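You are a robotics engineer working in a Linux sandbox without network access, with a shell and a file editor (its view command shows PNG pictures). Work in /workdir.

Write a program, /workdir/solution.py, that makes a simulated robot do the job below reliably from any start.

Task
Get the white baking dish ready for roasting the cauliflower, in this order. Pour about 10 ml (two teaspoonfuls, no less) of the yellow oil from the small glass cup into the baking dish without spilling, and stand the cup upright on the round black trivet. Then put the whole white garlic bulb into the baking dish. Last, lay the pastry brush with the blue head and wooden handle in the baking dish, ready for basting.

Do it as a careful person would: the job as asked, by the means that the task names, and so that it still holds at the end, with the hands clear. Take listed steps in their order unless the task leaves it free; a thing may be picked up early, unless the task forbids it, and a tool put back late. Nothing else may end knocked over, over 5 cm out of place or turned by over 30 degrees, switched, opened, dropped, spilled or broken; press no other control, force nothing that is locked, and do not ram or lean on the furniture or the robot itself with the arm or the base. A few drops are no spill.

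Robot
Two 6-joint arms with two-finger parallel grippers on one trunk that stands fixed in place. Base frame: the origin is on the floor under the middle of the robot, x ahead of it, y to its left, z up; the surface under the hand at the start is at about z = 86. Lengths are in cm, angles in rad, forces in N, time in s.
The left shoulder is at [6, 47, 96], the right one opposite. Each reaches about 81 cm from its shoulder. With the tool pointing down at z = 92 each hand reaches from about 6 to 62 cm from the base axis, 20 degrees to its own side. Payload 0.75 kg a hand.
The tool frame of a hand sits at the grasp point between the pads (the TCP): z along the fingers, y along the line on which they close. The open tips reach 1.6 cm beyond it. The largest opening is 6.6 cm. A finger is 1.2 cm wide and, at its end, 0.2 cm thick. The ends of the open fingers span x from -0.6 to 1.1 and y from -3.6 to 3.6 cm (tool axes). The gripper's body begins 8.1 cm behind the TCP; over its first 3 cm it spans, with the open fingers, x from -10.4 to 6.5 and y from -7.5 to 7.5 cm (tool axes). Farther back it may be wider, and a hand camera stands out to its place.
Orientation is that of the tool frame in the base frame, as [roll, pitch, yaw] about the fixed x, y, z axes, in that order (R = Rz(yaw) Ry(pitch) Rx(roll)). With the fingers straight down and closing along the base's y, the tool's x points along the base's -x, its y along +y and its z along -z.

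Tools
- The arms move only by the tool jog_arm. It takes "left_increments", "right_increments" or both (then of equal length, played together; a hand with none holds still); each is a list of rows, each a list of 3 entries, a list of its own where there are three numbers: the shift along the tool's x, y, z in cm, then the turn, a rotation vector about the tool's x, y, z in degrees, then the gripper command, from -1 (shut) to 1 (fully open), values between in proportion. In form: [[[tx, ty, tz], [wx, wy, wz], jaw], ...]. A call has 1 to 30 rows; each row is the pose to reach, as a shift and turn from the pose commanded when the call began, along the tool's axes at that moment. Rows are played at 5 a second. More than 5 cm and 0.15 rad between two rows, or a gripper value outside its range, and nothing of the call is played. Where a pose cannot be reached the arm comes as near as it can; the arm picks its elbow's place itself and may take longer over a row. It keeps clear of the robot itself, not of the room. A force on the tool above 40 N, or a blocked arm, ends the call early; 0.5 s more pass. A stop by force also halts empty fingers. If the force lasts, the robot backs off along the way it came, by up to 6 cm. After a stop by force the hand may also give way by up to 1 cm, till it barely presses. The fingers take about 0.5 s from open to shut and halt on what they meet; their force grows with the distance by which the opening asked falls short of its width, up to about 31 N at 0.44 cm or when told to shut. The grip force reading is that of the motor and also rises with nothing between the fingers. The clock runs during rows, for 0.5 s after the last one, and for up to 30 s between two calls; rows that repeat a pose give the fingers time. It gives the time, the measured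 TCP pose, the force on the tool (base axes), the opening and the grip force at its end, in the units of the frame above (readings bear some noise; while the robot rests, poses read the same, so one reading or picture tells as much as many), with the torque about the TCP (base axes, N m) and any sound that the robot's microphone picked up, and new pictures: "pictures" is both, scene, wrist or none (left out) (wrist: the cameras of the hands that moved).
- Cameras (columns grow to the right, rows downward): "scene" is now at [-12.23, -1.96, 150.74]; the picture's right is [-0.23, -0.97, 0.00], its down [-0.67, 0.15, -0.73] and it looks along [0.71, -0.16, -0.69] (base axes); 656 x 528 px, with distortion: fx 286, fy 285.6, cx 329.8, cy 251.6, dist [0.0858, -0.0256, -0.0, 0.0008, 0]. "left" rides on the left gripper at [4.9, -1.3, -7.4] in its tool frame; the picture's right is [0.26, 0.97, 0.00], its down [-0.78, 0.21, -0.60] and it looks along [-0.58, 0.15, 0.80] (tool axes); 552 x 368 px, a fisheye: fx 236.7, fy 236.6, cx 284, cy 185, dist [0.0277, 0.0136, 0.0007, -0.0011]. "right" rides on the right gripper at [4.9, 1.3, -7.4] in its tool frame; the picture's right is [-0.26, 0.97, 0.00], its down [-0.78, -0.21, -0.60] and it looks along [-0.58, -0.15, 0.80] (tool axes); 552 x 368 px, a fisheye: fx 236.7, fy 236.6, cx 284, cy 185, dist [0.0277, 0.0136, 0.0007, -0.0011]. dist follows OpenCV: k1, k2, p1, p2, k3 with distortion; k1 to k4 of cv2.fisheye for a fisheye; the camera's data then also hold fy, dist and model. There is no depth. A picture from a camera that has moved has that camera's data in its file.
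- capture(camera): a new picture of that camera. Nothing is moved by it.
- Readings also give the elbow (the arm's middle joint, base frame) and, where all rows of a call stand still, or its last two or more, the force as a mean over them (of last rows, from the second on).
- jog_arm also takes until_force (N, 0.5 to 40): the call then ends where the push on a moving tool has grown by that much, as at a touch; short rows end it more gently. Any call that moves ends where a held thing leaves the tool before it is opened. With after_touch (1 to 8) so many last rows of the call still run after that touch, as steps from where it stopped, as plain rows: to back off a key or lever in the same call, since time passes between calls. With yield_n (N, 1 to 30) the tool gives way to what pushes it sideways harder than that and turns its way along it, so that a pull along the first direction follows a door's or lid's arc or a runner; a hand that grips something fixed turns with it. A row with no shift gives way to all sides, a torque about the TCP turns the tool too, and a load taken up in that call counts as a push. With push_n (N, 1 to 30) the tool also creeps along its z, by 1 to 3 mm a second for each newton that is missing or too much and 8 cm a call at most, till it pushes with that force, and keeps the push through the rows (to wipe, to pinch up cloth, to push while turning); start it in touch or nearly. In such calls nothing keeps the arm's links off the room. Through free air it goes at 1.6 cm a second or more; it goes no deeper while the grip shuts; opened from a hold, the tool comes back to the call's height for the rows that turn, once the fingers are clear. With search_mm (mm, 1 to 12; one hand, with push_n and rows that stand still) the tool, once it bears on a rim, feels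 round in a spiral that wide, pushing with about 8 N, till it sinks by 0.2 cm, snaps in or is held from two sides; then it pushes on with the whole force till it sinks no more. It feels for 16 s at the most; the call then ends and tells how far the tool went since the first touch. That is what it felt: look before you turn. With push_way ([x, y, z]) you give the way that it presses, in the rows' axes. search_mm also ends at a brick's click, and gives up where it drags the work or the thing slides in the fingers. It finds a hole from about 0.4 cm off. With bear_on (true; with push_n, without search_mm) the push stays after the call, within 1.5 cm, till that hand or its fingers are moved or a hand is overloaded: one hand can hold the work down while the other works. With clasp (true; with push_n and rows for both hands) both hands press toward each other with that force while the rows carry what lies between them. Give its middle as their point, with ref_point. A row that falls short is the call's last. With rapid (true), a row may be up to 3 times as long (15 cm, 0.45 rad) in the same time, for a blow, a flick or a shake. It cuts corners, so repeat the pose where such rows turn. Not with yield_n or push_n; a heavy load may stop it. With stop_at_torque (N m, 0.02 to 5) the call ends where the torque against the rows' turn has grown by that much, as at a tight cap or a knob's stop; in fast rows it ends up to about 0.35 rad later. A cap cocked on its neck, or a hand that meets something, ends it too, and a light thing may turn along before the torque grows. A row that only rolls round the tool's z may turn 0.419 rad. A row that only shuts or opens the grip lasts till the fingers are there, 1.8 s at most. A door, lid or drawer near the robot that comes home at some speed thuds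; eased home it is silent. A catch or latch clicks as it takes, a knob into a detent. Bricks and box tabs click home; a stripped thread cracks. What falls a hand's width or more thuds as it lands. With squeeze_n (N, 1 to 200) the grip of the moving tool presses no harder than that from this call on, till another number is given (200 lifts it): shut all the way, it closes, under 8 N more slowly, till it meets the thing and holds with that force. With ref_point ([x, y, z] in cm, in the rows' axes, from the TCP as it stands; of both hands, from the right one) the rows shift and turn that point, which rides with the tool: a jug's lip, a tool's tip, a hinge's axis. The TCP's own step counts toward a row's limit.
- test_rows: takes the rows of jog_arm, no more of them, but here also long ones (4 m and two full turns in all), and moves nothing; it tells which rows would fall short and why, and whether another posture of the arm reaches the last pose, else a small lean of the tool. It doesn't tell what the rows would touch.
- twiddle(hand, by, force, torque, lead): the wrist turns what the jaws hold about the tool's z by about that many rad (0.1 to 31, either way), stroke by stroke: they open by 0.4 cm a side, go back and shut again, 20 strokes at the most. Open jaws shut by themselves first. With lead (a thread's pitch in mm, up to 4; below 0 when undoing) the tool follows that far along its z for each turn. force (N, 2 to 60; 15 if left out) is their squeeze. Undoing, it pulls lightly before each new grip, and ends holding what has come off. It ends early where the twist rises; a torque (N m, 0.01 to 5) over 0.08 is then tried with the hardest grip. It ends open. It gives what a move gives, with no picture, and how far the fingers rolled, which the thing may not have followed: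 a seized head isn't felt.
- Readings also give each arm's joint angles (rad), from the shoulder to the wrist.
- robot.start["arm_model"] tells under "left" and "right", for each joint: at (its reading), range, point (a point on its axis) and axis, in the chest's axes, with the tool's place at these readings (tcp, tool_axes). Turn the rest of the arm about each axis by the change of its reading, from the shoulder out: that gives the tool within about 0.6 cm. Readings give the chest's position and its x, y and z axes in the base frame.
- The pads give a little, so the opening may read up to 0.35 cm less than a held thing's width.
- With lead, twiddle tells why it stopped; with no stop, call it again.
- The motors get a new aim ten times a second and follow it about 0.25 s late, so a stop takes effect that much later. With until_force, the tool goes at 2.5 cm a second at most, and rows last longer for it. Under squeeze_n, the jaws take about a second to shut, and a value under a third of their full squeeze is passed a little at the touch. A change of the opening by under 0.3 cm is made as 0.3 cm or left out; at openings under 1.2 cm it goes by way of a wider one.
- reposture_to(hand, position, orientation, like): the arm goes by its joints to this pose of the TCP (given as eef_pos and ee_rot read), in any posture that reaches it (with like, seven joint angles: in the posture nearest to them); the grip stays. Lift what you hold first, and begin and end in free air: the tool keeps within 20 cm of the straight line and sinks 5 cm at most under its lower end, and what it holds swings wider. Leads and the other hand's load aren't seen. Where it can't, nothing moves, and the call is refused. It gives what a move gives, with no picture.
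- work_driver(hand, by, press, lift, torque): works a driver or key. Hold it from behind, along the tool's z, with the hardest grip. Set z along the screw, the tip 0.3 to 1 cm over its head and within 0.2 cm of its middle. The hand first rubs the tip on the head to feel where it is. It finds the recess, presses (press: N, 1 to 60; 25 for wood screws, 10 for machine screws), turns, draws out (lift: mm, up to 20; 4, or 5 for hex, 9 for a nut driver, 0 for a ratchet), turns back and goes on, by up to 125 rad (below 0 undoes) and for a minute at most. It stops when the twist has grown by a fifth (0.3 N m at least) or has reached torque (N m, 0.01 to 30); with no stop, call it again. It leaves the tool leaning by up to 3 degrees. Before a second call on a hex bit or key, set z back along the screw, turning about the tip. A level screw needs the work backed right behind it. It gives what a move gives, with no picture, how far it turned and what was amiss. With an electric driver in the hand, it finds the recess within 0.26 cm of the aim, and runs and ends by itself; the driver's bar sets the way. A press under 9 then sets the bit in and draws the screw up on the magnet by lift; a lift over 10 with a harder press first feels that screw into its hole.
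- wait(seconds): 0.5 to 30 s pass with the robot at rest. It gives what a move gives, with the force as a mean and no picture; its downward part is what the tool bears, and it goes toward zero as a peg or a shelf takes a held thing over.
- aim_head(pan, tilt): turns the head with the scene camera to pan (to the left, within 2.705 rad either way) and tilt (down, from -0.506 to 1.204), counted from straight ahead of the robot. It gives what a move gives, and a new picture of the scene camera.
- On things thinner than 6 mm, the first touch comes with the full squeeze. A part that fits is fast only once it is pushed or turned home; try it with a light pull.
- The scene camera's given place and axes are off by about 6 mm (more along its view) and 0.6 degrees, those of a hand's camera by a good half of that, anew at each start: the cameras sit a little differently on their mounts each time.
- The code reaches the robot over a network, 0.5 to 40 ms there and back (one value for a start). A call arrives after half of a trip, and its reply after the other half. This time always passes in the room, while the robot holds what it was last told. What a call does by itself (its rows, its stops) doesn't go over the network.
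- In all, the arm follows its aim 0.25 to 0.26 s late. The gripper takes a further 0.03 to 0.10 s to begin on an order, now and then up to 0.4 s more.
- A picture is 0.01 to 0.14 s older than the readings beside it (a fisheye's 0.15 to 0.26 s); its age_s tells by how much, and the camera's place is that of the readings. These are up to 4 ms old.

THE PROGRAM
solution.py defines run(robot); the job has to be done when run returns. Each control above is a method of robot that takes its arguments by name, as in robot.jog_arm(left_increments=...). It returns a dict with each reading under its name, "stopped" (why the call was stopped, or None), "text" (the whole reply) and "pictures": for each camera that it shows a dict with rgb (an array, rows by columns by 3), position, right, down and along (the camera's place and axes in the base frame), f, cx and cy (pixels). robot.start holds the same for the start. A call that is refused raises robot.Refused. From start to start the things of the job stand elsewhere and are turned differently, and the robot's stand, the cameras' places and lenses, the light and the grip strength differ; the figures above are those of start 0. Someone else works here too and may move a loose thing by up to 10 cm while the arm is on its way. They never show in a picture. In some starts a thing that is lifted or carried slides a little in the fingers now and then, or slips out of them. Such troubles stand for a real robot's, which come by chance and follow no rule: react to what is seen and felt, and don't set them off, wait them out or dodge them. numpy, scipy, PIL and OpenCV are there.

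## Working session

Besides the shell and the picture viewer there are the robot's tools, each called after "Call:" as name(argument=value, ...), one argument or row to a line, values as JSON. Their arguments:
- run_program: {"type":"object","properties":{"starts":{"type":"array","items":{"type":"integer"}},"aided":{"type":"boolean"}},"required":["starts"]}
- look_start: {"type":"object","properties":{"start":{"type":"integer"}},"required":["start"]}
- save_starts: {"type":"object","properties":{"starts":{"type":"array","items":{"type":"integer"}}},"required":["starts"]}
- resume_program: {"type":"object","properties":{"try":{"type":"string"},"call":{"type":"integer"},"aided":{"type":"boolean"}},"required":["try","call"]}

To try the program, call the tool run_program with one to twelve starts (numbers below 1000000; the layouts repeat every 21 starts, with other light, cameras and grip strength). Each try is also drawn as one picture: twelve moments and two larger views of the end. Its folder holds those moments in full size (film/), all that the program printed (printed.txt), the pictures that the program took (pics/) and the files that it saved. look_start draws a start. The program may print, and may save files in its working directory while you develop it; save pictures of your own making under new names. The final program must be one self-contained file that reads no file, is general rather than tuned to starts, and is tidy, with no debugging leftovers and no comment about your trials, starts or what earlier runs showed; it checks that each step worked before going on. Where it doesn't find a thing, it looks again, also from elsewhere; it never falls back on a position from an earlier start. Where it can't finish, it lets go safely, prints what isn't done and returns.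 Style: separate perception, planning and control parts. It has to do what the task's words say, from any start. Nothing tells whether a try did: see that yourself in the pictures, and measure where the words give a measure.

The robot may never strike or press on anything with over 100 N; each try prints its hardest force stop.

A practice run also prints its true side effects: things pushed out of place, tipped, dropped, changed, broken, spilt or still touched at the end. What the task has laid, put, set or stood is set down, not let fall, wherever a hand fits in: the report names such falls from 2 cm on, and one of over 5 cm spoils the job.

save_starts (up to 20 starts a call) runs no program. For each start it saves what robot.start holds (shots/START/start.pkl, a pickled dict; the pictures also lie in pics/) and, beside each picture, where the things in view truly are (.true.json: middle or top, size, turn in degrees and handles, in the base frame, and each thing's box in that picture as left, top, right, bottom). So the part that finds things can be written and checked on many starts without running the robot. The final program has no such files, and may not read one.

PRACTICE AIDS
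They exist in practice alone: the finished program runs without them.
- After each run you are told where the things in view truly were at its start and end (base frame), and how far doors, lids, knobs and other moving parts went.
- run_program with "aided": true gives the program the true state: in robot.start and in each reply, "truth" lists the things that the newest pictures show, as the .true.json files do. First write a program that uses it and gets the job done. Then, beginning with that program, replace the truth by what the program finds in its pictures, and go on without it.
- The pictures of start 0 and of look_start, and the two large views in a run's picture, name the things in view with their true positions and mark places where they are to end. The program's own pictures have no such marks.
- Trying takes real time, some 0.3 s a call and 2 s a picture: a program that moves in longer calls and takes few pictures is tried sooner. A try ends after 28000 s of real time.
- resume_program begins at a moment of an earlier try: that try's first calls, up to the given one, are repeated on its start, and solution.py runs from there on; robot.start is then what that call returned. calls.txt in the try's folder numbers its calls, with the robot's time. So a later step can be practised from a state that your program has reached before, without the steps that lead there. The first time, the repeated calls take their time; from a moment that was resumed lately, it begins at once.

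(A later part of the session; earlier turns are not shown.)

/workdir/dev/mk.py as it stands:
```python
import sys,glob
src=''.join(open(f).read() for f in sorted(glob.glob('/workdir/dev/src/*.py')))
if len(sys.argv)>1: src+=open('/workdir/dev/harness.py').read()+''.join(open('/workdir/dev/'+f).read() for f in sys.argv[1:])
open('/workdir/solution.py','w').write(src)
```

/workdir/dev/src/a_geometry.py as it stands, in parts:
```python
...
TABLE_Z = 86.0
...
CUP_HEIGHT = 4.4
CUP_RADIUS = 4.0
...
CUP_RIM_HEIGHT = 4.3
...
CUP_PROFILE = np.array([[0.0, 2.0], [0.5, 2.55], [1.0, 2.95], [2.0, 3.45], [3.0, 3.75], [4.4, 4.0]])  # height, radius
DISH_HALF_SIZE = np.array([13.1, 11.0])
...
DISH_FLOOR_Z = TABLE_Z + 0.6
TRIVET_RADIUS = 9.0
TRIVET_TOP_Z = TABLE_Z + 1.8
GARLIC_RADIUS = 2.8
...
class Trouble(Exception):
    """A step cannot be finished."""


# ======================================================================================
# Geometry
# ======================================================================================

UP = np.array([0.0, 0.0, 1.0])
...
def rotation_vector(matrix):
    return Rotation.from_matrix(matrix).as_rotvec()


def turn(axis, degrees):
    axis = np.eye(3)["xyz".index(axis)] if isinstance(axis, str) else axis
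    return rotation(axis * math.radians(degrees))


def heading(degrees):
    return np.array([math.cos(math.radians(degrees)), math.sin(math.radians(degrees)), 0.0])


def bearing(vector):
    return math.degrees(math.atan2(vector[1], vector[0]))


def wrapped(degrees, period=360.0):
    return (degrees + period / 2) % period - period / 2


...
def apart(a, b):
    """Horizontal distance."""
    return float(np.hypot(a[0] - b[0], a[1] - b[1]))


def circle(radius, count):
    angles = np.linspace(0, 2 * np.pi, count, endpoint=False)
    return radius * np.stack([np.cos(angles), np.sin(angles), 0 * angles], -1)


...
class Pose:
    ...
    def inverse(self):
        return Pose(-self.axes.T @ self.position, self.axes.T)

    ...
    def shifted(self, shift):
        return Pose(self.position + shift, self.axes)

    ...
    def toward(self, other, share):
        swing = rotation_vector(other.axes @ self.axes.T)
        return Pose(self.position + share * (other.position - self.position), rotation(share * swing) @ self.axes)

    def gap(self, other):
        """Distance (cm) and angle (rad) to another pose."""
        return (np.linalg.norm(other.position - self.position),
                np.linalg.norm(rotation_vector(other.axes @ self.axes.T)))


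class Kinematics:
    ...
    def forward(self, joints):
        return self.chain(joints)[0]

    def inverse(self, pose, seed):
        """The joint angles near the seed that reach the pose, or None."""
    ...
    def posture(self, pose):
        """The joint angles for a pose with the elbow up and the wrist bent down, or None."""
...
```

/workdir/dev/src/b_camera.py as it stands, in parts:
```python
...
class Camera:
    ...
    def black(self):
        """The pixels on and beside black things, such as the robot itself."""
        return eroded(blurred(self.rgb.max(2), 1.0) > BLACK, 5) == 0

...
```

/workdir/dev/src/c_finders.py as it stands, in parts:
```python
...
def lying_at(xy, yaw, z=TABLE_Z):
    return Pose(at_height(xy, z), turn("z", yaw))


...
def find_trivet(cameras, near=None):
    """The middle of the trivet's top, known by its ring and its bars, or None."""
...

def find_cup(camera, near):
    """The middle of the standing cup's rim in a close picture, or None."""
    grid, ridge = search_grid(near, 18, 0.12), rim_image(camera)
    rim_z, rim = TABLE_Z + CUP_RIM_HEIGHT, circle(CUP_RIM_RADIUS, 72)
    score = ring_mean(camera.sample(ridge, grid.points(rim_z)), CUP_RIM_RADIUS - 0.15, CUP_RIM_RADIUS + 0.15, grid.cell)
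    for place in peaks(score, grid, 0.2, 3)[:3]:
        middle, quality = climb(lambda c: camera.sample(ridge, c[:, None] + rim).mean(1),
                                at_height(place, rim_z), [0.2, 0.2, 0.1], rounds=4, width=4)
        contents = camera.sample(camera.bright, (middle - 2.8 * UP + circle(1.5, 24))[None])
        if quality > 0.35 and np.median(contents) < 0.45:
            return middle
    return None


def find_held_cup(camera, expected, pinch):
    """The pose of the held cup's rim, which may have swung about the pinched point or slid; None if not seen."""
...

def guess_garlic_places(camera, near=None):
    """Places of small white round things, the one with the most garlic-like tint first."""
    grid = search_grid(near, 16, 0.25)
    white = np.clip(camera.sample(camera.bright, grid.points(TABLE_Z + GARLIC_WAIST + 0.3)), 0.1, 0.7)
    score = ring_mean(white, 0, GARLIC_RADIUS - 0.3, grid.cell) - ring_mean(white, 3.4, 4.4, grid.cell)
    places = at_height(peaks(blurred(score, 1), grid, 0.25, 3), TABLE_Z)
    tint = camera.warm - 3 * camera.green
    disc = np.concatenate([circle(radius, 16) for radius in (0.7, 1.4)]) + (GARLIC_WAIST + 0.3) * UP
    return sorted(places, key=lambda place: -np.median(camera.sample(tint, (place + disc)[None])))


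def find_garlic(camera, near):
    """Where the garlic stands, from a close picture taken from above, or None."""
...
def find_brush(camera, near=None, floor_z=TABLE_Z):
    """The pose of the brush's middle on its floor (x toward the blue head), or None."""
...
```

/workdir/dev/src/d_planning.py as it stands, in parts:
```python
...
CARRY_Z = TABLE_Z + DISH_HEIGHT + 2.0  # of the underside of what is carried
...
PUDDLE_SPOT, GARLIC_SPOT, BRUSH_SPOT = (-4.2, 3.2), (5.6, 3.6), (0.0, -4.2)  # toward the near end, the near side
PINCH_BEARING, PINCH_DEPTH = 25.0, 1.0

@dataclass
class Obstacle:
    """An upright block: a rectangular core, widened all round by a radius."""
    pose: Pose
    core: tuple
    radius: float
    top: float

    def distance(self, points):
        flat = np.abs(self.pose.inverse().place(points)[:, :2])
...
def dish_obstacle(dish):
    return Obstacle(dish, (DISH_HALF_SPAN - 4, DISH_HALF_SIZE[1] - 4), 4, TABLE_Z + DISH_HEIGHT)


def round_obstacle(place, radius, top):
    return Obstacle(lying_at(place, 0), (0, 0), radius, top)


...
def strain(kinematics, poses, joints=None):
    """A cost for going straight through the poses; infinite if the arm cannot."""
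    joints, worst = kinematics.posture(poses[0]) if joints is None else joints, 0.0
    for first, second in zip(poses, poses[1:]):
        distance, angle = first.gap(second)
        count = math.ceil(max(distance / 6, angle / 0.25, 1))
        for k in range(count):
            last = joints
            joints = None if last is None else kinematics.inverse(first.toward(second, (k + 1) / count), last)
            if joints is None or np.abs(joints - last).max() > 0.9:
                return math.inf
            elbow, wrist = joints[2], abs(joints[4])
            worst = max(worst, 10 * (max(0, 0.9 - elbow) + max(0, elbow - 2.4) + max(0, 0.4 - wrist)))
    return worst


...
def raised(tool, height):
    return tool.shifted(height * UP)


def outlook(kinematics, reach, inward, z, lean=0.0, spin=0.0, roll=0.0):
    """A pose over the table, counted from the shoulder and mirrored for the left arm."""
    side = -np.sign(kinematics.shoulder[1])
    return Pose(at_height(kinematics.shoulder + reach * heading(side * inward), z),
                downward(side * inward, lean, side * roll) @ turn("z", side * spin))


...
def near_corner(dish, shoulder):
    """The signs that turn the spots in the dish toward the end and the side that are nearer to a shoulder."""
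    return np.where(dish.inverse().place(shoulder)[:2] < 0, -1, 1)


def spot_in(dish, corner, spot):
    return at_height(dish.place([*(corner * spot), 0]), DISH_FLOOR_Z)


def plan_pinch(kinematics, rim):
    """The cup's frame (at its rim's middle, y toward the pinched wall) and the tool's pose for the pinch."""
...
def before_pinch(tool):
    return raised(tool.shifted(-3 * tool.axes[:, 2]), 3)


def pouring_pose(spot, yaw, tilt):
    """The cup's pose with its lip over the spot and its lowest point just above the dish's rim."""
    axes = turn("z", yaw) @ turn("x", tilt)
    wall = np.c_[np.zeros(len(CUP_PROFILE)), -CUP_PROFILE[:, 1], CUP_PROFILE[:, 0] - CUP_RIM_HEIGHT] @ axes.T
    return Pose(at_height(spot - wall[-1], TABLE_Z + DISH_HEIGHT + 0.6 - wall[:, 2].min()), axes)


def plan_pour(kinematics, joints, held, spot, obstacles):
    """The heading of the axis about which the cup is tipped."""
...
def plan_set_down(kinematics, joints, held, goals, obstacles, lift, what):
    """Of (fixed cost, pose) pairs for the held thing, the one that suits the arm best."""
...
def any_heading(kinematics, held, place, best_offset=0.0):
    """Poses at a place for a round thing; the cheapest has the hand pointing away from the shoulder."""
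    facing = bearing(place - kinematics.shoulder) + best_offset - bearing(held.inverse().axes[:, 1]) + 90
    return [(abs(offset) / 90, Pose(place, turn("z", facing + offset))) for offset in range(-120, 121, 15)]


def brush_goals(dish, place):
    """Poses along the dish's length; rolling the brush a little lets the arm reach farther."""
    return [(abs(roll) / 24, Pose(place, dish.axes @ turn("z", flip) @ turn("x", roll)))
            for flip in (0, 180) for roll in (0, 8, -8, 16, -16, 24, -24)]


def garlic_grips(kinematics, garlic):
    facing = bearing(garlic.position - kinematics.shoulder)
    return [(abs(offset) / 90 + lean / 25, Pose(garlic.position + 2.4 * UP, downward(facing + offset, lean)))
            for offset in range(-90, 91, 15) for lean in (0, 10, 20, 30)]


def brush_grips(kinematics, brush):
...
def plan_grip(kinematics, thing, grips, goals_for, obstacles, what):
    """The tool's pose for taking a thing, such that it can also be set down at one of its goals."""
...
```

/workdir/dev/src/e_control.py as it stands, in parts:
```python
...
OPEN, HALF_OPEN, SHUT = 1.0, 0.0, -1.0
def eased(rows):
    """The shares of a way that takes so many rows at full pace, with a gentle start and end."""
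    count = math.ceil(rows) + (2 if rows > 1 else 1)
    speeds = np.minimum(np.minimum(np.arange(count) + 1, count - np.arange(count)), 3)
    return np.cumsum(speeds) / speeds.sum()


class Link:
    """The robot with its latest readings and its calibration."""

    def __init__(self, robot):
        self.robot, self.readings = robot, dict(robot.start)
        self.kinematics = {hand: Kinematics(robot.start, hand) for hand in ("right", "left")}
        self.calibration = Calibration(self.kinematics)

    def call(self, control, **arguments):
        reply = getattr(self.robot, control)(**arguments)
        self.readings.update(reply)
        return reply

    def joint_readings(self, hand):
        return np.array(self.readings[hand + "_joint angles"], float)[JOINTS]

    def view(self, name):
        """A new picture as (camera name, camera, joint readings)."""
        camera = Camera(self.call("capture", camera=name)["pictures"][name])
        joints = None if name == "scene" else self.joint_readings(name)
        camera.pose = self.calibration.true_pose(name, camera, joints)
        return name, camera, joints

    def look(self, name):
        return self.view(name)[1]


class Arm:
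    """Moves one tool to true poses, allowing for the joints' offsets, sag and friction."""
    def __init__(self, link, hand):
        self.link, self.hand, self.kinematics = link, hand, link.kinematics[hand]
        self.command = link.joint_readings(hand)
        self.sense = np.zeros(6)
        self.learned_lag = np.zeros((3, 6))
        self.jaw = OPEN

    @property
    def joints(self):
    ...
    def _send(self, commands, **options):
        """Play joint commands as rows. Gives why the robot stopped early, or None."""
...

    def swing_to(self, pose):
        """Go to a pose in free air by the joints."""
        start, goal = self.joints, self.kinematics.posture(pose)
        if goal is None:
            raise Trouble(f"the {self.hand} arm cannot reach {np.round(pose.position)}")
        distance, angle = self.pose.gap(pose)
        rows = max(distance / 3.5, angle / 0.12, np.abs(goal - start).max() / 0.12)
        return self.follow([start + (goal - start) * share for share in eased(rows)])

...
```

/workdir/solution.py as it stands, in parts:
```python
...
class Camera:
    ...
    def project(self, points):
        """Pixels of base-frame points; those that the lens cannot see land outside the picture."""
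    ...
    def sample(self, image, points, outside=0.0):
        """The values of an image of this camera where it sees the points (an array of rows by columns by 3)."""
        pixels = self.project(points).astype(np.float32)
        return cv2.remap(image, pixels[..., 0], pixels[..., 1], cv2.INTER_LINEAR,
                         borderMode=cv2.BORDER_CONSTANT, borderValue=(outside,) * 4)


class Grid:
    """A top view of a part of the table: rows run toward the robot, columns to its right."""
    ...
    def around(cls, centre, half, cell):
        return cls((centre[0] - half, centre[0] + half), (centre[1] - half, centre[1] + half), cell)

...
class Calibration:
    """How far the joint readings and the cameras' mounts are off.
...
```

```bash
cd /workdir/dev; python - <<'E'
def sub(f,a,b):
    s=open(f).read(); assert s.count(a)==1,(f,a,s.count(a)); open(f,'w').write(s.replace(a,b))
sub('src/a_geometry.py','''    """A step cannot be finished."""
''','''    """A step cannot be finished."""


class Setback(Trouble):
    """Something went wrong that another attempt may put right."""
''')
sub('src/a_geometry.py',"TRIVET_RADIUS = 9.0\n","OIL_FILM = 0.227  # depth of a puddle of oil on the dish's floor\nTRIVET_RADIUS = 9.0\n")
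sub('src/d_planning.py',"""            worst = max(worst, 10 * (max(0, 0.9 - elbow) + max(0, elbow - 2.4) + max(0, 0.4 - wrist)))
""","""            shortfalls = 0.85 - elbow, elbow - 2.4, 0.4 - wrist, (abs(joints[5]) - 2.6) / 2
            worst = max(worst, 10 * np.maximum(shortfalls, 0).sum())
""")
sub('src/c_finders.py','''def find_cup(camera, near):
''','''def find_cup(camera, near, floor_z=TABLE_Z):
''')
sub('src/c_finders.py',"rim_z, rim = TABLE_Z + CUP_RIM_HEIGHT,","rim_z, rim = floor_z + CUP_RIM_HEIGHT,")
sub('src/c_finders.py',"def guess_garlic_places(",'''def measure_puddle(camera, dish, spot, cup):
    """The volume (ml) of the round puddle near the spot, and the share of its edge that shows."""
    grid = Grid.around(spot, 8, 0.1)
    points = grid.points(DISH_FLOOR_Z + OIL_FILM / 2)
    yellowness = np.log(camera.rgb[..., :2].mean(2) + 20) - np.log(camera.rgb[..., 2] + 20)
    hidden = camera.black.astype(np.uint8)
    if cup is not None:
        wall = np.concatenate([circle(radius + 0.3, 24) + (height - CUP_RIM_HEIGHT) * UP for height, radius in CUP_PROFILE])
        cv2.fillConvexPoly(hidden, cv2.convexHull(camera.project(cup.place(wall)).astype(np.int32)), 1)
    shown = camera.sample(1 - hidden, points) > 0
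    shown &= (np.abs(dish.inverse().place(points)[..., :2]) < DISH_HALF_SIZE - 2.2).all(-1)
    shown &= camera.sample(camera.bright, points) > 0.25
    if shown.sum() < 500:
        return 0.0, 0.0
    yellow = camera.sample(yellowness, points)
    yellow -= np.percentile(yellow[shown], 15)
    full = np.percentile(yellow[shown], 99)
    if full < 0.2:
        return 0.0, 0.0
    oil = np.where(shown, np.clip(yellow / full, 0.2, 0.8), np.nan).astype(np.float32)
    ways = circle(1.0, 90)[:, :2]

    def edge_steps(circles, depth):
        inner, outer = ((grid.corner - circles[:, None, :2] - (circles[:, None, 2:] + way * depth) * ways) / grid.cell
                        for way in (-1, 1))
        inner, outer = (cv2.remap(oil, *cells[..., ::-1].astype(np.float32).transpose(2, 0, 1), cv2.INTER_LINEAR,
                                  borderValue=np.nan) for cells in (inner, outer))
        return np.nan_to_num(inner - outer) / 0.6

    circles = np.array([[spot[0] + x, spot[1] + y, radius] for x, y in product(np.arange(-3, 3.1, 0.4), repeat=2)
                        for radius in np.arange(0.8, 6.5, 0.3)])
    best = circles[edge_steps(circles, 0.45).mean(1).argmax()]
    best, share = climb(lambda c: edge_steps(c, 0.2).mean(1), best, [0.15] * 3, rounds=4, width=3)
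    return math.pi * best[2] ** 2 * OIL_FILM, share


def guess_garlic_places(''')
s=open('src/e_control.py').read()
a=s.index('    def swing_to')
s=s[:a]+'''    def _insist(self, plan_path, **options):
        """Follow a path, and plan it anew after a stop: the joints' friction alone can pass for a force."""
        for _ in range(3):
            stopped = self.follow(plan_path(), **options)
            if self.hold and self.opening < self.hold.least_opening:
                self.hold = None
                raise Setback(f"the {self.hand} hand lost what it held")
            if not stopped:
                return
        raise Setback(f"the {self.hand} arm was stopped: {stopped}")

    def swing_to(self, pose):
        """Go to a pose in free air by the joints."""
        goal = self.kinematics.posture(pose)
        if goal is None:
            raise Setback(f"the {self.hand} arm cannot reach {np.round(pose.position)}")

        def path():
            start, (distance, angle) = self.joints, self.pose.gap(pose)
            rows = max(distance / 3.5, angle / 0.12, np.abs(goal - start).max() / 0.12)
            return [start + (goal - start) * share for share in eased(rows)]

        self._insist(path)

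    def move(self, pose, pace=2.5, turn_pace=6.0, **options):
        """Go straight to a pose; the paces are per row."""
        def path():
            start, joints = self.pose, [self.joints]
            distance, angle = start.gap(pose)
            for share in eased(max(distance / pace, math.degrees(angle) / turn_pace)):
                joints.append(self.kinematics.inverse(start.toward(pose, share), joints[-1]))
                if joints[-1] is None:
                    raise Setback(f"the {self.hand} arm cannot reach {np.round(pose.position)}")
            return joints[1:]

        self._insist(path, **options)

    def settle(self, pose, tolerance, tries=2, **options):
        """Go straight to a pose, then work off what is left of the way."""
        self.move(pose, **options)
        for _ in range(tries):
            if self.pose.gap(pose)[0] > tolerance:
                self.move(pose)

    def set_jaw(self, jaw, **options):
        self.jaw = jaw
        self._send([self.command] * 3, **options)

    def take(self, thing, openings, squeeze):
        """Shut the fingers on a thing with that pose, and check that they stop within the range of openings."""
        self.set_jaw(SHUT, squeeze_n=squeeze)
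        if not openings[0] < self.opening < openings[1]:
            raise Setback(f"the {self.hand} hand missed its grip")
        self.hold = Hold(self.pose.inverse() @ thing, self.pose, openings[0])

    def release(self, jaw):
        self.hold = None
        self.set_jaw(jaw)

'''
s=s.replace("        self.jaw = OPEN\n","        self.jaw = OPEN\n        self.hold = None\n")
s=s.replace("class Link:\n",'''@dataclass
class Hold:
    held: Pose  # of the thing, in the tool frame
    origin: Pose  # of the tool, where it took the thing
    least_opening: float


class Link:
''')
open('src/e_control.py','w').write(s)
E
cat > src/f_job.py <<'E'

# ======================================================================================
# The job
# ======================================================================================

OIL_WANTED = 11.0  # ml in the dish when the cup is tipped back, which adds a little more
OIL_PER_DEGREE = 0.9
FIRST_TILT, LAST_TILT = 26.0, 85.0
ATTEMPTS = 5
HEAD_PANS, HEAD_TILT = (-0.1, -0.55, 0.35), 0.8
PARKING = {"right": (28, -20, 112), "left": (28, -5, 112)}
OUTLOOKS = {
    "left": [(34, 25, 109), (40, 25, 101, 0, 50), (40, 30, 101, 0, -50), (46, 40, 104, -15),
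             (46, 35, 102, 25, 0, 20), (38, 30, 102, 10, 0, -20)],
    "right": [(35, 10, 110), (42, 15, 102, 0, 50), (42, 8, 102, 0, -50), (46, 25, 106, -15), (54, 28, 101, 5),
              (60, 22, 100, 28, 0, -20), (57, 15, 100, 25, 0, 20), (56, 12, 100, 10)]}


class Job:
    def __init__(self, robot):
        self.link = Link(robot)
        self.right, self.left = Arm(self.link, "right"), Arm(self.link, "left")
        self.pan = None
        self.dish = self.corner = self.trivet = self.garlic_place = None
        self.oil_poured = False

    # ---- looking

    def park(self, arm):
        pose = outlook(arm.kinematics, *PARKING[arm.hand])
        if arm.pose.gap(pose)[0] > 3:
            arm.swing_to(pose)

    def scene(self, pan=HEAD_PANS[0]):
        if pan != self.pan:
            self.link.call("aim_head", pan=pan, tilt=HEAD_TILT)
            self.pan = pan
        return self.link.view("scene")

    def viewpoints(self, arm=None):
        """Pictures from ever other places; an arm that is free first gets out of the way and then looks too."""
        if arm:
            self.park(arm)
        for pan in HEAD_PANS:
            yield self.scene(pan)[1]
        for numbers in OUTLOOKS[arm.hand] if arm else ():
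            arm.swing_to(outlook(arm.kinematics, *numbers))
            yield self.link.look(arm.hand)

    def seek(self, what, find, arm=None):
        for camera in self.viewpoints(arm):
            found = find(camera)
            if found is not None:
                return found
        raise Trouble(f"{what} is nowhere to be seen")

    def seek_closely(self, what, guess, closer, find):
        """Look with the right hand's camera at each place that a picture from afar suggests."""
        def confirmed(camera):
            for place in guess(camera)[:2]:
                pose = closer(self.right.kinematics, place)
                if self.right.kinematics.posture(pose) is not None:
                    self.right.swing_to(pose)
                    found = find(self.link.look("right"), place)
                    if found is not None:
                        return found
            return None

        return self.seek(what, confirmed, self.right)

    def calibrate(self):
        self.park(self.right)
        self.park(self.left)
        views = [self.scene()]
        for arm in (self.left, self.right):
            for numbers in OUTLOOKS[arm.hand]:
                arm.swing_to(outlook(arm.kinematics, *numbers))
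                views.append(self.link.view(arm.hand))
            self.park(arm)
        if min(self.link.calibration.fit(views).values()) < 40:
            raise Setback("the cameras' pictures do not agree")

    def update_dish(self):
        """Find the dish anew. Tells whether it has been moved."""
        known, dish = self.dish, self.seek("the baking dish", find_dish)
        if known is None:
            self.dish, self.corner = dish, near_corner(dish, self.right.kinematics.shoulder)
            return True
        swing = wrapped(bearing(dish.axes[:, 0]) - bearing(known.axes[:, 0]), 180)
        moved = apart(dish.position, known.position) > 1.0 or abs(swing) > 6
        if moved:
            self.dish = Pose(dish.position, turn("z", swing) @ known.axes)
        return moved

    def update_trivet(self):
        """Find the trivet anew. Tells whether it has been moved."""
        known, self.trivet = self.trivet, self.seek("the trivet", lambda camera: find_trivet([camera]))
        return known is None or apart(known, self.trivet) > 1.5

    def obstacles(self):
        """The dish, and the garlic while it stands on the table."""
        places = guess_garlic_places(self.scene()[1], self.garlic_place)
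        return [dish_obstacle(self.dish)] + [round_obstacle(place, 3.0, TABLE_Z + 5.2) for place in places[:1]]

    # ---- the oil

    def take_cup(self):
        arm = self.right
        arm.jaw = HALF_OPEN
        rim = self.seek_closely("the oil cup", guess_cup_places, cup_outlook, find_cup)
        cup, tool = plan_pinch(arm.kinematics, rim)
        arm.move(before_pinch(tool))
        seen = find_cup(self.link.look("right"), rim)
        if seen is None or apart(seen, rim) > 1.5:
            raise Setback("the cup is no longer where it was")
        shift = (seen - rim) * [1, 1, 0.5]
        cup, tool = cup.shifted(shift), tool.shifted(shift)
        arm.move(tool.toward(before_pinch(tool), 0.4), pace=1.0)
        arm.settle(tool, 0.3, tries=1, pace=0.7)
        arm.take(cup, (0.08, 1.6), 200)
        away = CARRY_Z - TABLE_Z
        arm.move(raised(tool.shifted(-0.35 * away * heading(bearing(rim - arm.kinematics.shoulder))), away), pace=1.0)
        self.look_at_held_cup()

    def look_at_held_cup(self):
        """Measure how the cup hangs in the fingers. Gives the picture."""
        arm, camera = self.right, self.link.look("right")
        rim = find_held_cup(camera, arm.pose @ arm.hold.held, arm.pose.position)
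        if rim is not None:
            arm.hold.held = arm.pose.inverse() @ rim
        return camera

    def pour(self):
        arm, obstacles = self.right, self.obstacles()
        self.update_dish()
        while True:
            spot = spot_in(self.dish, self.corner, PUDDLE_SPOT)
            yaw = plan_pour(arm.kinematics, arm.joints, arm.hold.held, spot, obstacles)
            arm.move(raised(pouring_pose(spot, yaw, 0), 1.4) @ arm.hold.held.inverse(), pace=2.0)
            self.look_at_held_cup()
            if not self.update_dish():
                break

        def tip(tilt, **options):
            arm.move(pouring_pose(spot, yaw, tilt) @ arm.hold.held.inverse(), **options)

        tilt = FIRST_TILT
        while tilt < LAST_TILT:
            tip(tilt, turn_pace=4.0, hold=8)
            cameras = self.look_at_held_cup(), self.scene()[1]
            cup = arm.pose @ arm.hold.held
            poured, _ = max((measure_puddle(camera, self.dish, spot, cup) for camera in cameras), key=lambda m: m[1])
            if poured > OIL_WANTED - 0.4:
                break
            tilt += np.clip(0.8 * (OIL_WANTED - poured) / OIL_PER_DEGREE, 1.0, 5.0)
        tip(tilt / 2, hold=0)
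        arm.move(raised(pouring_pose(spot, yaw, 0), 1.4) @ arm.hold.held.inverse())
        self.oil_poured = True

    def stand_cup(self):
        arm, obstacles, lift = self.right, self.obstacles(), CARRY_Z - TRIVET_TOP_Z
        self.update_trivet()
        goals = any_heading(arm.kinematics, arm.hold.held, self.trivet + CUP_RIM_HEIGHT * UP, PINCH_BEARING)
        goal = plan_set_down(arm.kinematics, arm.joints, arm.hold.held, goals, obstacles, lift, "the trivet")
        arm.move(raised(goal, lift) @ arm.hold.held.inverse(), pace=2.0)
        self.look_at_held_cup()
        self.scene()
        arm.move(raised(goal, 1.2) @ arm.hold.held.inverse(), pace=1.2)
        self.look_at_held_cup()
        arm.move(raised(goal, -0.15) @ arm.hold.held.inverse(), pace=0.5)
        self.link.look("right")
        arm.release(HALF_OPEN)
        arm.move(before_pinch(arm.pose), pace=1.0)
        self.link.look("right")
        arm.move(raised(arm.pose, 6))
        self.link.look("right")

    def oil(self):
        if self.dish is None:
            self.update_dish()
            self.update_trivet()
        self.take_cup()
        if not self.oil_poured:
            self.pour()
        self.stand_cup()

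    # ---- the garlic and the brush

    def carry_to_dish(self, arm, spot, goals_at, jaw):
        lift = CARRY_Z - DISH_FLOOR_Z
        arm.move(raised(arm.hold.origin, CARRY_Z - TABLE_Z), pace=1.2)
        self.link.look(arm.hand)
        self.update_dish()
        while True:
            goals = goals_at(arm.hold.held, spot_in(self.dish, self.corner, spot))
            goal = plan_set_down(arm.kinematics, arm.joints, arm.hold.held, goals, [], lift, "the dish")
            arm.settle(raised(goal, lift) @ arm.hold.held.inverse(), 0.4)
            if not self.update_dish():
                break
        self.link.look(arm.hand)
        tool = goal @ arm.hold.held.inverse()
        arm.move(raised(tool, 1.5), pace=1.2)
        arm.move(raised(tool, 0.1), pace=0.6)
        self.link.look(arm.hand)
        arm.release(jaw)
        arm.move(raised(arm.pose, lift + 1), pace=1.2)
        self.link.look(arm.hand)

    def garlic(self):
        arm = self.right
        arm.jaw = OPEN
        place = self.seek_closely("the garlic", guess_garlic_places, top_outlook, find_garlic)
        self.update_dish()
        garlic = lying_at(place, 0)

        def goals_at(held, spot):
            return any_heading(arm.kinematics, held, spot)

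        obstacles = [dish_obstacle(self.dish), round_obstacle(self.trivet, TRIVET_RADIUS, TRIVET_TOP_Z),
                     round_obstacle(self.trivet, CUP_RADIUS, TRIVET_TOP_Z + CUP_HEIGHT)]
        tool = plan_grip(arm.kinematics, garlic, garlic_grips(arm.kinematics, garlic),
                         lambda held: goals_at(held, spot_in(self.dish, self.corner, GARLIC_SPOT)), obstacles, "the garlic")
        arm.move(raised(tool, 6))
        seen = find_garlic(self.link.look("right"), place)
        if seen is None or apart(seen, place) > 1.5:
            raise Setback("the garlic is no longer where it was")
        garlic, tool = garlic.shifted(seen - place), tool.shifted(seen - place)
        arm.settle(raised(tool, 3), 0.25, pace=1.2)
        arm.move(tool, pace=0.8)
        arm.take(garlic, (4.0, 6.3), 20)
        self.carry_to_dish(arm, GARLIC_SPOT, goals_at, OPEN)
        self.park(arm)

    def brush(self):
        arm = self.left
        arm.jaw = 0.2
        brush = self.seek("the brush", find_brush, arm)
        self.update_dish()

        def goals_at(held, spot):
            return brush_goals(self.dish, spot)

        tool = plan_grip(arm.kinematics, brush, brush_grips(arm.kinematics, brush),
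                         lambda held: goals_at(held, spot_in(self.dish, self.corner, BRUSH_SPOT)),
                         [dish_obstacle(self.dish)], "the brush")
        arm.swing_to(raised(tool, 12))
        arm.move(raised(tool, 6))
        seen = find_brush(self.link.look("left"), brush.position)
        if seen is None or apart(seen.position, brush.position) > 2.5:
            raise Setback("the brush is no longer where it was")
        tool = seen @ brush.inverse() @ tool
        arm.settle(raised(tool, 2), 0.25, pace=1.2)
        arm.settle(tool, 0.25, tries=1, pace=0.6)
        arm.take(seen, (0.7, 3.0), 200)
        self.carry_to_dish(arm, BRUSH_SPOT, goals_at, -0.1)
        self.park(arm)
        self.scene()

    # ---- the order of the steps

    def let_go(self, arm):
        """Put back what the hand holds, open it and lift it clear."""
        if arm.hold:
            origin = arm.hold.origin
            arm.move(arm.pose.shifted((origin.position[2] + CARRY_Z - TABLE_Z - arm.pose.position[2]) * UP))
            arm.move(raised(origin, CARRY_Z - TABLE_Z), pace=2.0)
            arm.move(origin, pace=0.8)
        if arm.jaw == SHUT:
            arm.release(OPEN if arm.opening > 2.5 else HALF_OPEN)
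        if arm.pose.position[2] < TABLE_Z + 12:
            arm.move(raised(before_pinch(arm.pose), 4), pace=1.2)

    def persist(self, step):
        for attempt in range(ATTEMPTS):
            try:
                return step()
            except Setback as setback:
                print(f"Trying again: {setback}.")
                self.let_go(self.right)
                self.let_go(self.left)
        raise Trouble("too many attempts failed")


def run(robot):
    job = Job(robot)
    for step in (job.calibrate, job.oil, job.garlic, job.brush):
        job.persist(step)
E
cat > harness.py <<'E'

# ---- development harness (not part of the final program)
import pickle, time, sys
LOG=open('log.txt','w')
np.set_printoptions(precision=2,suppress=True,linewidth=220)
def say(*a): print(*a,file=LOG,flush=True)
TRUTH={}
class Recorder:
    def __init__(s,robot):
        s._r=robot; s.start=robot.start; s.Refused=robot.Refused; s.f=open('rec.pkl','wb'); s.n=0; s.tag=''; s.last=robot.start
        s.put('start',{},robot.start)
    def put(s,name,kw,rep):
        f=sys._getframe(2); st=[]
        while f: st.append(f.f_code.co_name); f=f.f_back
        tag='cal' if 'calibrate' in st else s.tag or '/'.join(x for x in st[::-1] if x in vars(Job) and x not in ('persist','scene'))
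        TRUTH.update({t['name']:t for t in rep.get('truth',[])})
        pickle.dump((s.n,name,tag,{k:v for k,v in kw.items() if 'increments' not in k},rep),s.f); s.f.flush()
    def __getattr__(s,name):
        def f(**kw):
            rep=getattr(s._r,name)(**kw); s.n+=1; s.last=rep; s.put(name,kw,rep)
            if rep.get('stopped'): say('STOPPED',s.n,rep['stopped'])
            if 'sound' in rep.get('text','').lower() or 'thud' in rep.get('text','').lower(): say('SOUND',s.n,[l for l in rep['text'].split('\n') if 'sound' in l.lower() or 'thud' in l.lower()])
            return rep
        return f
def truth(rep,name):
    for t in rep.get('truth',[]):
        if t['name']==name: return t
MOVES=open('moves.pkl','wb')
_follow=Arm.follow
def follow(s,path,*a,**kw):
    b=s.joints; r=_follow(s,path,*a,**kw); g=s.kinematics.forward(path[-1]); p=s.pose; L=s.link.readings; h=s.hand
    say(f"#{s.link.robot.n} t{L['time_s']} {h[0]}",g.position.round(1),'err',(p.position-g.position).round(1),np.degrees(rotation_vector(p.axes@g.axes.T)).round(),'q',s.joints[2:].round(1),'w',s.opening,r or '')
    pickle.dump((h,b,s.joints,path[-1],s.link.joint_readings(h)-s.command,s.sense,s.jaw),MOVES); MOVES.flush()
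    return r
Arm.follow=follow
def show(v):
    if isinstance(v,Pose): return f"{v.position} yaw {bearing(v.axes[:,0]):.0f} tilt {math.degrees(math.acos(np.clip(v.axes[2,2],-1,1))):.1f}"
    if isinstance(v,(tuple,list)): return '('+', '.join(show(x) for x in v[:3])+')'
    return f'{v:.2f}' if isinstance(v,float) else str(v)
FINDS=open('finds.pkl','wb'); QUAL=[]
_climb=climb
def climb(*a,**k):
    r=_climb(*a,**k); QUAL.append(r[1]); return r
def logged(name,thing):
    if name not in globals(): return
    f=globals()[name]
    def g(*a,**k):
        QUAL.clear(); t0=time.time(); r=f(*a,**k); t=TRUTH.get(thing)
        cams=a[0] if isinstance(a[0],list) else [a[0]]
        say('   ',name,'w' if cams[0].fisheye else 's',show(r),f'q{max(QUAL,default=0):.2f} {time.time()-t0:.1f}s','| true',t and (t['centre'],t.get('yaw'),t.get('tilt')))
        pickle.dump((name,REC.n,[c.pose.position for c in cams],[c.pose.axes for c in cams],[(x.position,x.axes) if isinstance(x,Pose) else x for x in a[1:]],(r.position,r.axes) if isinstance(r,Pose) else r),FINDS); FINDS.flush()
        return r
    globals()[name]=g
for _n,_t in dict(find_dish='baking dish',find_trivet='trivet',find_cup='glass oil cup',find_held_cup='glass oil cup',measure_puddle='',find_garlic='garlic bulb',find_brush='pastry brush',find_garlic_in_dish='garlic bulb',find_held_brush='pastry brush').items(): logged(_n,_t)
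_take=Arm.take
def take(s,*a):
    try: _take(s,*a)
    finally: say('    take',s.opening,s.link.readings[s.hand+'_grip_force'])
Arm.take=take
_fit=Calibration.fit
def fit(s,v):
    t=time.time(); r=_fit(s,v); say('cal',r,round(time.time()-t),np.degrees(s.values[:6]),np.degrees(s.values[12:18])); np.save('cal.npy',s.values); return r
Calibration.fit=fit
_print=print
def print(*a,**k):
    _print(*a,**k)
    if 'file' not in k: _print('PRINT',*a,file=LOG,flush=True)
_run=run
def run(robot):
    global REC
    REC=Recorder(robot); (globals().get('experiment') or _run)(REC)
E
touch x_none.py; python mk.py x_none.py; python -c "import ast;ast.parse(open('/workdir/solution.py').read())"; python -m pyflakes ../solution.py 2>&1 | head
```

```text
python3.13: No module named pyflakes
```

Call:
run_program(
  starts=[15],
  aided=true,
)

```text
start 15: the program ran to its end; ended at 216 s after 151 calls; force stops 0; side effects: something was spilt; picture: runs/015_start15/film.png
truly, at the start (base frame, cm): glass oil cup middle [66.6, -20.1, 88.2], turned 88.0 degrees; baking dish middle [37.3, -4.0, 88.7], turned -179.0 degrees; trivet middle [32.9, -43.5, 86.9], turned -135.0 degrees; garlic bulb middle [33.4, -24.8, 88.6], turned 71.0 degrees; pastry brush middle [39.1, 24.6, 86.6], turned 133.0 degrees; hot plate dial middle [59.4, 55.5, 89.2], turned to -0.0 degrees (shut 0.0, open -240.0); steel pot middle [73.5, 58.5, 99.9], turned -90.0 degrees; seasoning dish middle [58.2, -21.8, 87.2], turned -91.0 degrees; pepper dish middle [58.8, -9.8, 87.2], turned -90.0 degrees; hot plate middle [73.4, 58.5, 89.7], turned -90.0 degrees
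truly, at the end (base frame, cm): glass oil cup middle [37.0, -63.5, 88.2], turned -19.0 degrees; baking dish middle [37.3, -4.0, 88.7], turned -179.0 degrees; trivet middle [32.9, -43.5, 86.9], turned -135.0 degrees; garlic bulb middle [31.5, -7.3, 89.2], turned 93.0 degrees; pastry brush middle [37.6, 0.3, 87.2], turned 1.0 degrees; hot plate dial middle [59.4, 55.5, 89.2], turned to -0.0 degrees (shut 0.0, open -240.0); teaspoon middle [57.5, -58.0, 86.7], turned -86.0 degrees; steel pot middle [73.5, 58.5, 99.9], turned -90.0 degrees; whisk middle [68.0, -71.5, 88.3], turned 2.0 degrees
truly, parts that move: hot plate dial turns from 0 (shut) to -240 (open) degrees: -0 at the start, -0 to -0 on the way, -0 at the end
```

```bash
cd /workdir/runs/015_start15; tail -n +17 log.txt | cut -c1-200
```

```text
#32 t49.9 r [ 60.8 -35.4 100. ] err [ 0. -0. -0.] [ 0.  0. -0.] q [0.8 0.  1.5 0. ] w 6.6 
#34 t53.4 r [ 32.3 -56.6 112. ] err [-0.1 -0.3 -0.4] [0. 0. 0.] q [ 1.6  0.   1.7 -0. ] w 6.6 
cal {'right': 2206, 'left': 1115, 'scene': 657} 9 [ 0.35  0.08 -0.14 -0.31  0.34 -0.66] [-1.32  0.12 -0.28  2.13  2.76 -1.29]
    find_dish s [36.86 -3.78 86.  ] yaw 1 tilt 0.0 q0.29 0.2s | true ([37.3, -4.0, 88.7], -179.0, 0)
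    find_trivet s [ 32.75 -43.75  87.8 ] q0.00 0.0s | true ([32.9, -43.5, 86.9], -135.0, 0)
#38 t66.1 r [ 56.4 -24.5  99. ] err [-0.2  0.1 -0.1] [ 0.  0. -0.] q [1.5 0.  0.7 0. ] w 3.3 
    find_cup w [ 66.38 -19.78  90.34] q0.55 0.0s | true ([66.6, -20.1, 88.2], 88.0, 0)
#40 t68.7 r [ 62.5 -17.6  95.2] err [-0.   0.   0.3] [-0. -0. -0.] q [ 0.8 -0.1  1.1 -0.4] w 3.3 
    find_cup w [ 66.37 -19.78  90.37] q0.71 0.0s | true ([66.6, -20.1, 88.2], 88.0, 0)
#42 t70.8 r [ 63.3 -17.4  91.8] err [-0.1  0.3  0. ] [ 0. -0.  0.] q [ 0.8 -0.1  1.  -0.4] w 3.3 
#43 t73.0 r [ 63.8 -17.3  89.5] err [-0.3  0.4 -0.1] [-0.  0.  1.] q [ 0.8 -0.1  1.  -0.4] w 3.3 
#44 t74.3 r [ 63.8 -17.3  89.5] err [-0.1  0.2 -0.1] [-0.  0.  0.] q [ 0.8 -0.1  1.  -0.4] w 3.3 
    take 0.4 28.0
#46 t78.7 r [ 61.4 -18.3  97. ] err [ 0.1 -0.1  0. ] [ 0. -0. -0.] q [ 0.9 -0.1  1.1 -0.4] w 0.4 
    find_held_cup w [ 64.51 -20.85  97.93] yaw 55 tilt 7.0 q0.46 0.1s | true ([64.3, -21.2, 96.0], 91.0, 4)
    find_dish s [36.81 -3.77 86.  ] yaw 0 tilt 0.0 q0.30 0.2s | true ([37.3, -4.0, 88.7], -179.0, 0)
#50 t83.5 r [33.8 -3.8 97.4] err [ 0.2 -0.1  0.1] [-0. -1.  0.] q [ 1.5 -0.2  0.9 -0. ] w 0.4 
    find_held_cup w [37.13 -5.56 98.11] yaw 66 tilt 1.5 q0.46 0.1s | true ([37.3, -5.7, 96.1], 105.0, 2)
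    find_dish s [36.74 -3.89 86.  ] yaw -180 tilt 0.0 q0.19 0.2s | true ([37.3, -4.0, 88.7], -179.0, 0)
#53 t87.7 r [34.6 -4.1 97.7] err [ 0.1 -0.   0.1] [-0. -1. -0.] q [ 1.4  0.4  1.1 -0.4] w 0.4 
    find_held_cup w [37.95 -5.06 96.9 ] yaw 78 tilt 22.8 q0.38 0.1s | true ([37.1, -5.4, 95.3], 104.0, 26)
    measure_puddle w (0.00, 0.00) q0.00 0.0s | true None
    measure_puddle s (0.00, 0.00) q0.00 0.0s | true None
#56 t91.2 r [34.9 -4.3 98.3] err [-0.  -0.1  0. ] [-0. -0.  0.] q [ 1.4  0.5  1.1 -0.2] w 0.4 
    find_held_cup w [37.94 -5.02 95.25] yaw 82 tilt 42.0 q0.61 0.1s | true ([36.8, -6.0, 95.3], 93.0, 33)
    measure_puddle w (5.25, 0.16) q0.16 0.0s | true None
    measure_puddle s (0.00, 0.00) q0.00 0.0s | true None
#59 t94.7 r [34.9 -4.2 99.5] err [-0.  0. -0.] [-0.  0.  0.] q [1.4 0.3 1.  0.1] w 0.4 
    find_held_cup w [37.85 -5.56 96.69] yaw 69 tilt 38.5 q0.61 0.1s | true ([36.7, -6.3, 96.8], 82.0, 27)
    measure_puddle w (0.00, 0.00) q0.00 0.0s | true None
    measure_puddle s (0.00, 0.00) q0.00 0.0s | true None
#62 t97.3 r [35.4 -4.4 99.5] err [-0.   0.  -0.1] [ 0. -0. -0.] q [1.4 0.3 1.1 0.1] w 0.4 
    find_held_cup w [37.91 -5.79 95.17] yaw 81 tilt 53.2 q0.72 0.1s | true ([37.0, -6.5, 96.7], 81.0, 29)
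    measure_puddle w (0.00, 0.00) q0.00 0.0s | true None
    measure_puddle s (0.00, 0.00) q0.00 0.0s | true None
#65 t101.0 r [ 35.5  -4.5 100.7] err [-0.  -0.1 -0. ] [-0.  0.  0.] q [1.6 0.2 0.7 0.3] w 0.4 
    find_held_cup w [38.32 -6.01 96.57] yaw 67 tilt 47.7 q0.68 0.1s | true ([37.2, -6.7, 97.8], 72.0, 30)
    measure_puddle w (0.00, 0.00) q0.00 0.0s | true None
    measure_puddle s (0.00, 0.00) q0.00 0.0s | true None
#68 t103.7 r [ 36.   -4.7 100.7] err [-0. -0.  0.] [-0.  0. -0.] q [1.6 0.3 0.8 0.2] w 0.4 
    find_held_cup w [38.57 -6.24 96.49] yaw 68 tilt 50.2 q0.69 0.1s | true ([37.6, -6.8, 97.8], 72.0, 32)
    measure_puddle w (0.00, 0.00) q0.00 0.0s | true None
    measure_puddle s (0.00, 0.00) q0.00 0.0s | true None
#71 t106.8 r [ 36.7  -5.  100.9] err [-0.1 -0.  -0.1] [ 0. -0.  0.] q [1.6 0.5 0.8 0.1] w 0.4 
    find_held_cup w [39.06 -5.96 96.17] yaw 71 tilt 55.4 q0.68 0.1s | true ([38.0, -6.7, 97.6], 70.0, 39)
    measure_puddle w (0.00, 0.00) q0.00 0.0s | true None
    measure_puddle s (0.00, 0.00) q0.00 0.0s | true None
#74 t109.8 r [ 37.3  -5.2 101.2] err [ 0. -0. -0.] [-0.  0. -0.] q [1.5 0.5 0.9 0.1] w 0.4 
    find_held_cup w [39.21 -6.2  96.33] yaw 68 tilt 61.0 q0.68 0.1s | true ([38.3, -7.0, 97.9], 64.0, 42)
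    measure_puddle w (0.00, 0.00) q0.00 0.0s | true None
    measure_puddle s (0.00, 0.00) q0.00 0.0s | true None
#77 t112.9 r [ 38.   -5.5 101.2] err [ 0.1 -0.  -0. ] [ 0.  0. -0.] q [1.5 0.6 1.  0.1] w 0.4 
    find_held_cup w [39.42 -6.42 96.35] yaw 68 tilt 65.8 q0.67 0.1s | true ([38.8, -7.1, 97.7], 62.0, 46)
    measure_puddle w (0.75, 0.59) q0.59 0.1s | true None
    measure_puddle s (0.98, 0.64) q0.64 0.1s | true None
#80 t116.1 r [ 38.9  -5.8 101.1] err [-0.  0. -0.] [-0.  0. -0.] q [1.5 0.7 1.  0. ] w 0.4 
    find_held_cup w [39.95 -6.17 95.84] yaw 70 tilt 71.3 q0.64 0.1s | true ([39.3, -7.2, 97.5], 60.0, 52)
    measure_puddle w (1.25, 0.43) q0.43 0.0s | true None
    measure_puddle s (1.47, 0.19) q0.19 0.1s | true None
#83 t119.2 r [ 39.5  -6.1 101.3] err [-0.  -0.1  0. ] [ 0. -0.  0.] q [1.4 0.7 1.1 0.1] w 0.4 
    find_held_cup w [40.24 -6.4  95.82] yaw 70 tilt 76.1 q0.67 0.1s | true ([39.6, -7.6, 97.8], 58.0, 54)
    measure_puddle w (0.64, 0.46) q0.46 0.1s | true None
    measure_puddle s (5.17, 0.15) q0.15 0.1s | true None
#86 t122.3 r [ 40.3  -6.3 101.6] err [ 0.1 -0.   0.1] [ 0. -0.  0.] q [1.3 0.8 1.2 0.1] w 0.4 
    find_held_cup w [40.61 -6.48 95.89] yaw 69 tilt 81.0 q0.65 0.1s | true ([40.0, -7.8, 98.2], 56.0, 57)
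    measure_puddle w (0.89, 0.38) q0.38 0.0s | true None
    measure_puddle s (2.06, 0.13) q0.13 0.1s | true None
#89 t124.8 r [ 34.9  -4.2 100.9] err [0.1 0.1 0.3] [0. 0. 0.] q [ 1.6 -0.   0.8  0.6] w 0.37 
#90 t127.8 r [32.2 -3.1 98.4] err [ 0.  -0.1 -0. ] [-0. -0. -0.] q [ 1.8 -1.2  0.9  1.4] w 0.35 
    find_trivet s [ 37.25 -65.5   87.8 ] q0.00 0.0s | true ([32.9, -43.5, 86.9], -135.0, 0)
#94 t135.5 r [ 39.9 -60.5  98.4] err [ 0.1  0.3 -0.4] [ 1. -0.  1.] q [ 2.2 -1.1  1.2  1.7] w 0.33 
    find_held_cup w [ 38.48 -65.82  96.38] yaw -15 tilt 14.4 q0.41 0.1s | true ([37.3, -63.1, 97.3], -1.0, 39)
#97 t137.7 r [ 40.1 -60.2  93.9] err [-0.   0.3 -0.3] [1. 0. 0.] q [ 2.  -1.   1.4  1.6] w 0.33 
    find_held_cup w [ 37.91 -65.43  92.81] yaw -24 tilt 24.1 q0.49 0.1s | true ([36.9, -62.3, 93.9], -11.0, 41)
#99 t140.1 r [ 39.9 -60.1  91.8] err [-0.   0.2 -0.1] [ 0. -0. -0.] q [ 1.8 -0.9  1.6  1.3] w 0.33 
#102 t144.4 r [ 40.9 -57.5  96. ] err [-0.   0.   0.1] [-0.  0. -0.] q [ 1.8 -0.9  1.7  1.2] w 3.32 
#104 t146.3 r [ 40.8 -57.4 102.1] err [-0.   0.2  0. ] [ 1. -0. -0.] q [ 1.7 -0.9  1.8  1. ] w 3.32 
#106 t149.7 r [ 32.3 -56.6 112. ] err [ 0.1 -0.4 -0.3] [-0. -0. -1.] q [ 1.6 -0.   1.7 -0. ] w 6.6 
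#108 t153.0 r [ 32.7 -25.3 101. ] err [ 0.2 -0.2 -0. ] [-1. -0. -0.] q [ 1.8 -0.   1.4  0. ] w 6.6 
    find_garlic w [ 33.1 -24.8  86. ] q0.75 0.0s | true ([33.4, -24.8, 88.6], 71.0, 0)
    find_dish s [36.78 -4.33 86.  ] yaw 2 tilt 0.0 q0.23 0.2s | true ([37.3, -4.0, 88.7], -179.0, 0)
#111 t155.2 r [ 33.1 -24.8  94.4] err [ 0.1 -0.2 -0.1] [-0. -0.  0.] q [ 1.9 -0.   1.2 -0. ] w 6.6 
    find_garlic w [ 33.15 -24.75  86.  ] q0.74 0.0s | true ([33.4, -24.8, 88.6], 71.0, 0)
#113 t157.1 r [ 33.1 -24.8  91.4] err [ 0.2 -0.  -0. ] [-1. -0. -0.] q [ 2.  -0.   1.1  0. ] w 6.6 
#114 t159.2 r [ 33.1 -24.8  88.4] err [ 0.1 -0.   0.1] [-0. -0. -0.] q [ 2. -0.  1.  0.] w 6.6 
    take 5.37 17.3
#116 t163.5 r [ 33.1 -24.7  95.8] err [-0.   0.1  0.1] [0. 0. 0.] q [1.9 0.  1.2 0. ] w 5.37 
    find_dish s [36.78 -4.24 86.  ] yaw -178 tilt 0.0 q0.23 0.2s | true ([37.3, -4.0, 88.7], -179.0, 0)
#119 t166.4 r [31.3 -7.4 95.8] err [ 0.2 -0.2  0.1] [-0. -1. -0.] q [ 1.3 -0.   1.4  0. ] w 5.37 
    find_dish s [36.63 -3.94 86.  ] yaw -0 tilt 0.0 q0.15 0.2s | true ([37.3, -4.0, 88.7], -179.0, 0)
#122 t169.0 r [31.3 -7.4 90.4] err [ 0.1 -0.1  0. ] [-0. -1. -0.] q [ 1.4 -0.   1.2  0. ] w 5.28 
#123 t170.9 r [31.3 -7.4 89. ] err [-0. -0. -0.] [-0. -0. -0.] q [ 1.5 -0.   1.2  0. ] w 5.28 
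#126 t175.4 r [31.2 -7.5 96.9] err [-0.1  0.1  0.3] [ 0. -0.  0.] q [ 1.3 -0.   1.4  0. ] w 6.6 
#128 t179.8 r [ 32.3 -56.6 112. ] err [-0.2  0.3 -0.6] [2. 1. 1.] q [ 1.7  0.   1.8 -0. ] w 6.6 
    find_brush s [38.09 24.9  86.  ] yaw 133 tilt 0.0 q0.51 0.1s | true ([39.1, 24.6, 86.6], 133.0, 0)
    find_dish s [36.99 -3.65 86.  ] yaw 0 tilt 0.0 q0.23 0.3s | true ([37.3, -4.0, 88.7], -179.0, 0)
#131 t183.1 l [37.4 25.6 99.7] err [ 0.2 -0.1  0. ] [ 0. -0.  0.] q [ 1.7 -0.   1.4 -0.2] w 4.0 
#132 t185.0 l [37.4 25.6 93.7] err [ 0.   0.1 -0.1] [ 0. -0. -0.] q [ 1.8 -0.   1.2 -0.2] w 4.0 
    find_brush w [38.63 24.78 86.  ] yaw 134 tilt 0.0 q0.73 0.1s | true ([39.1, 24.6, 86.6], 133.0, 0)
#134 t187.2 l [37.9 25.5 89.7] err [ 0.  0. -0.] [ 0. -0. -1.] q [ 1.9 -0.   1.1 -0.2] w 4.0 
#135 t189.4 l [37.9 25.5 87.8] err [0.  0.  0.2] [-0.  0.  0.] q [ 1.9  0.   1.  -0.2] w 4.0 
    take 2.09 28.2
#137 t193.4 l [37.9 25.5 95.3] err [-0.1  0.   0.1] [-0. -0.  0.] q [ 1.8  0.   1.2 -0.2] w 2.09 
    find_dish s [36.86 -3.74 86.  ] yaw -1 tilt 0.0 q0.24 0.2s | true ([37.3, -4.0, 88.7], -179.0, 0)
#140 t199.6 l [37.8  0.7 95.3] err [ 0.1  0.2 -0.4] [ 0.  0. -0.] q [ 0.9  0.1  1.5 -2.2] w 1.98 
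#141 t200.9 l [37.8  0.7 95.3] err [ 0.1  0.1 -0. ] [ 0.  0. -0.] q [ 0.9  0.1  1.5 -2.2] w 1.98 
    find_dish s [36.96 -3.7  86.  ] yaw 0 tilt 0.0 q0.15 0.2s | true ([37.3, -4.0, 88.7], -179.0, 0)
#144 t203.5 l [37.8  0.7 89.9] err [-0. -0. -0.] [ 0. -0.  0.] q [ 1.   0.1  1.3 -2.2] w 1.98 
#145 t205.4 l [37.8  0.7 88.5] err [-0.1 -0.1  0.2] [-0. -0. -0.] q [ 1.   0.1  1.3 -2.2] w 1.98 
#148 t209.5 l [37.8  0.6 96.3] err [0.  0.  0.1] [-0. -0. -0.] q [ 0.8  0.1  1.5 -2.2] w 2.99 
#150 t216.0 l [ 33.9  49.4 112. ] err [-0.1 -0.1 -0.3] [-0.  1. -0.] q [ 1.6  0.   1.8 -0. ] w 2.99 
```

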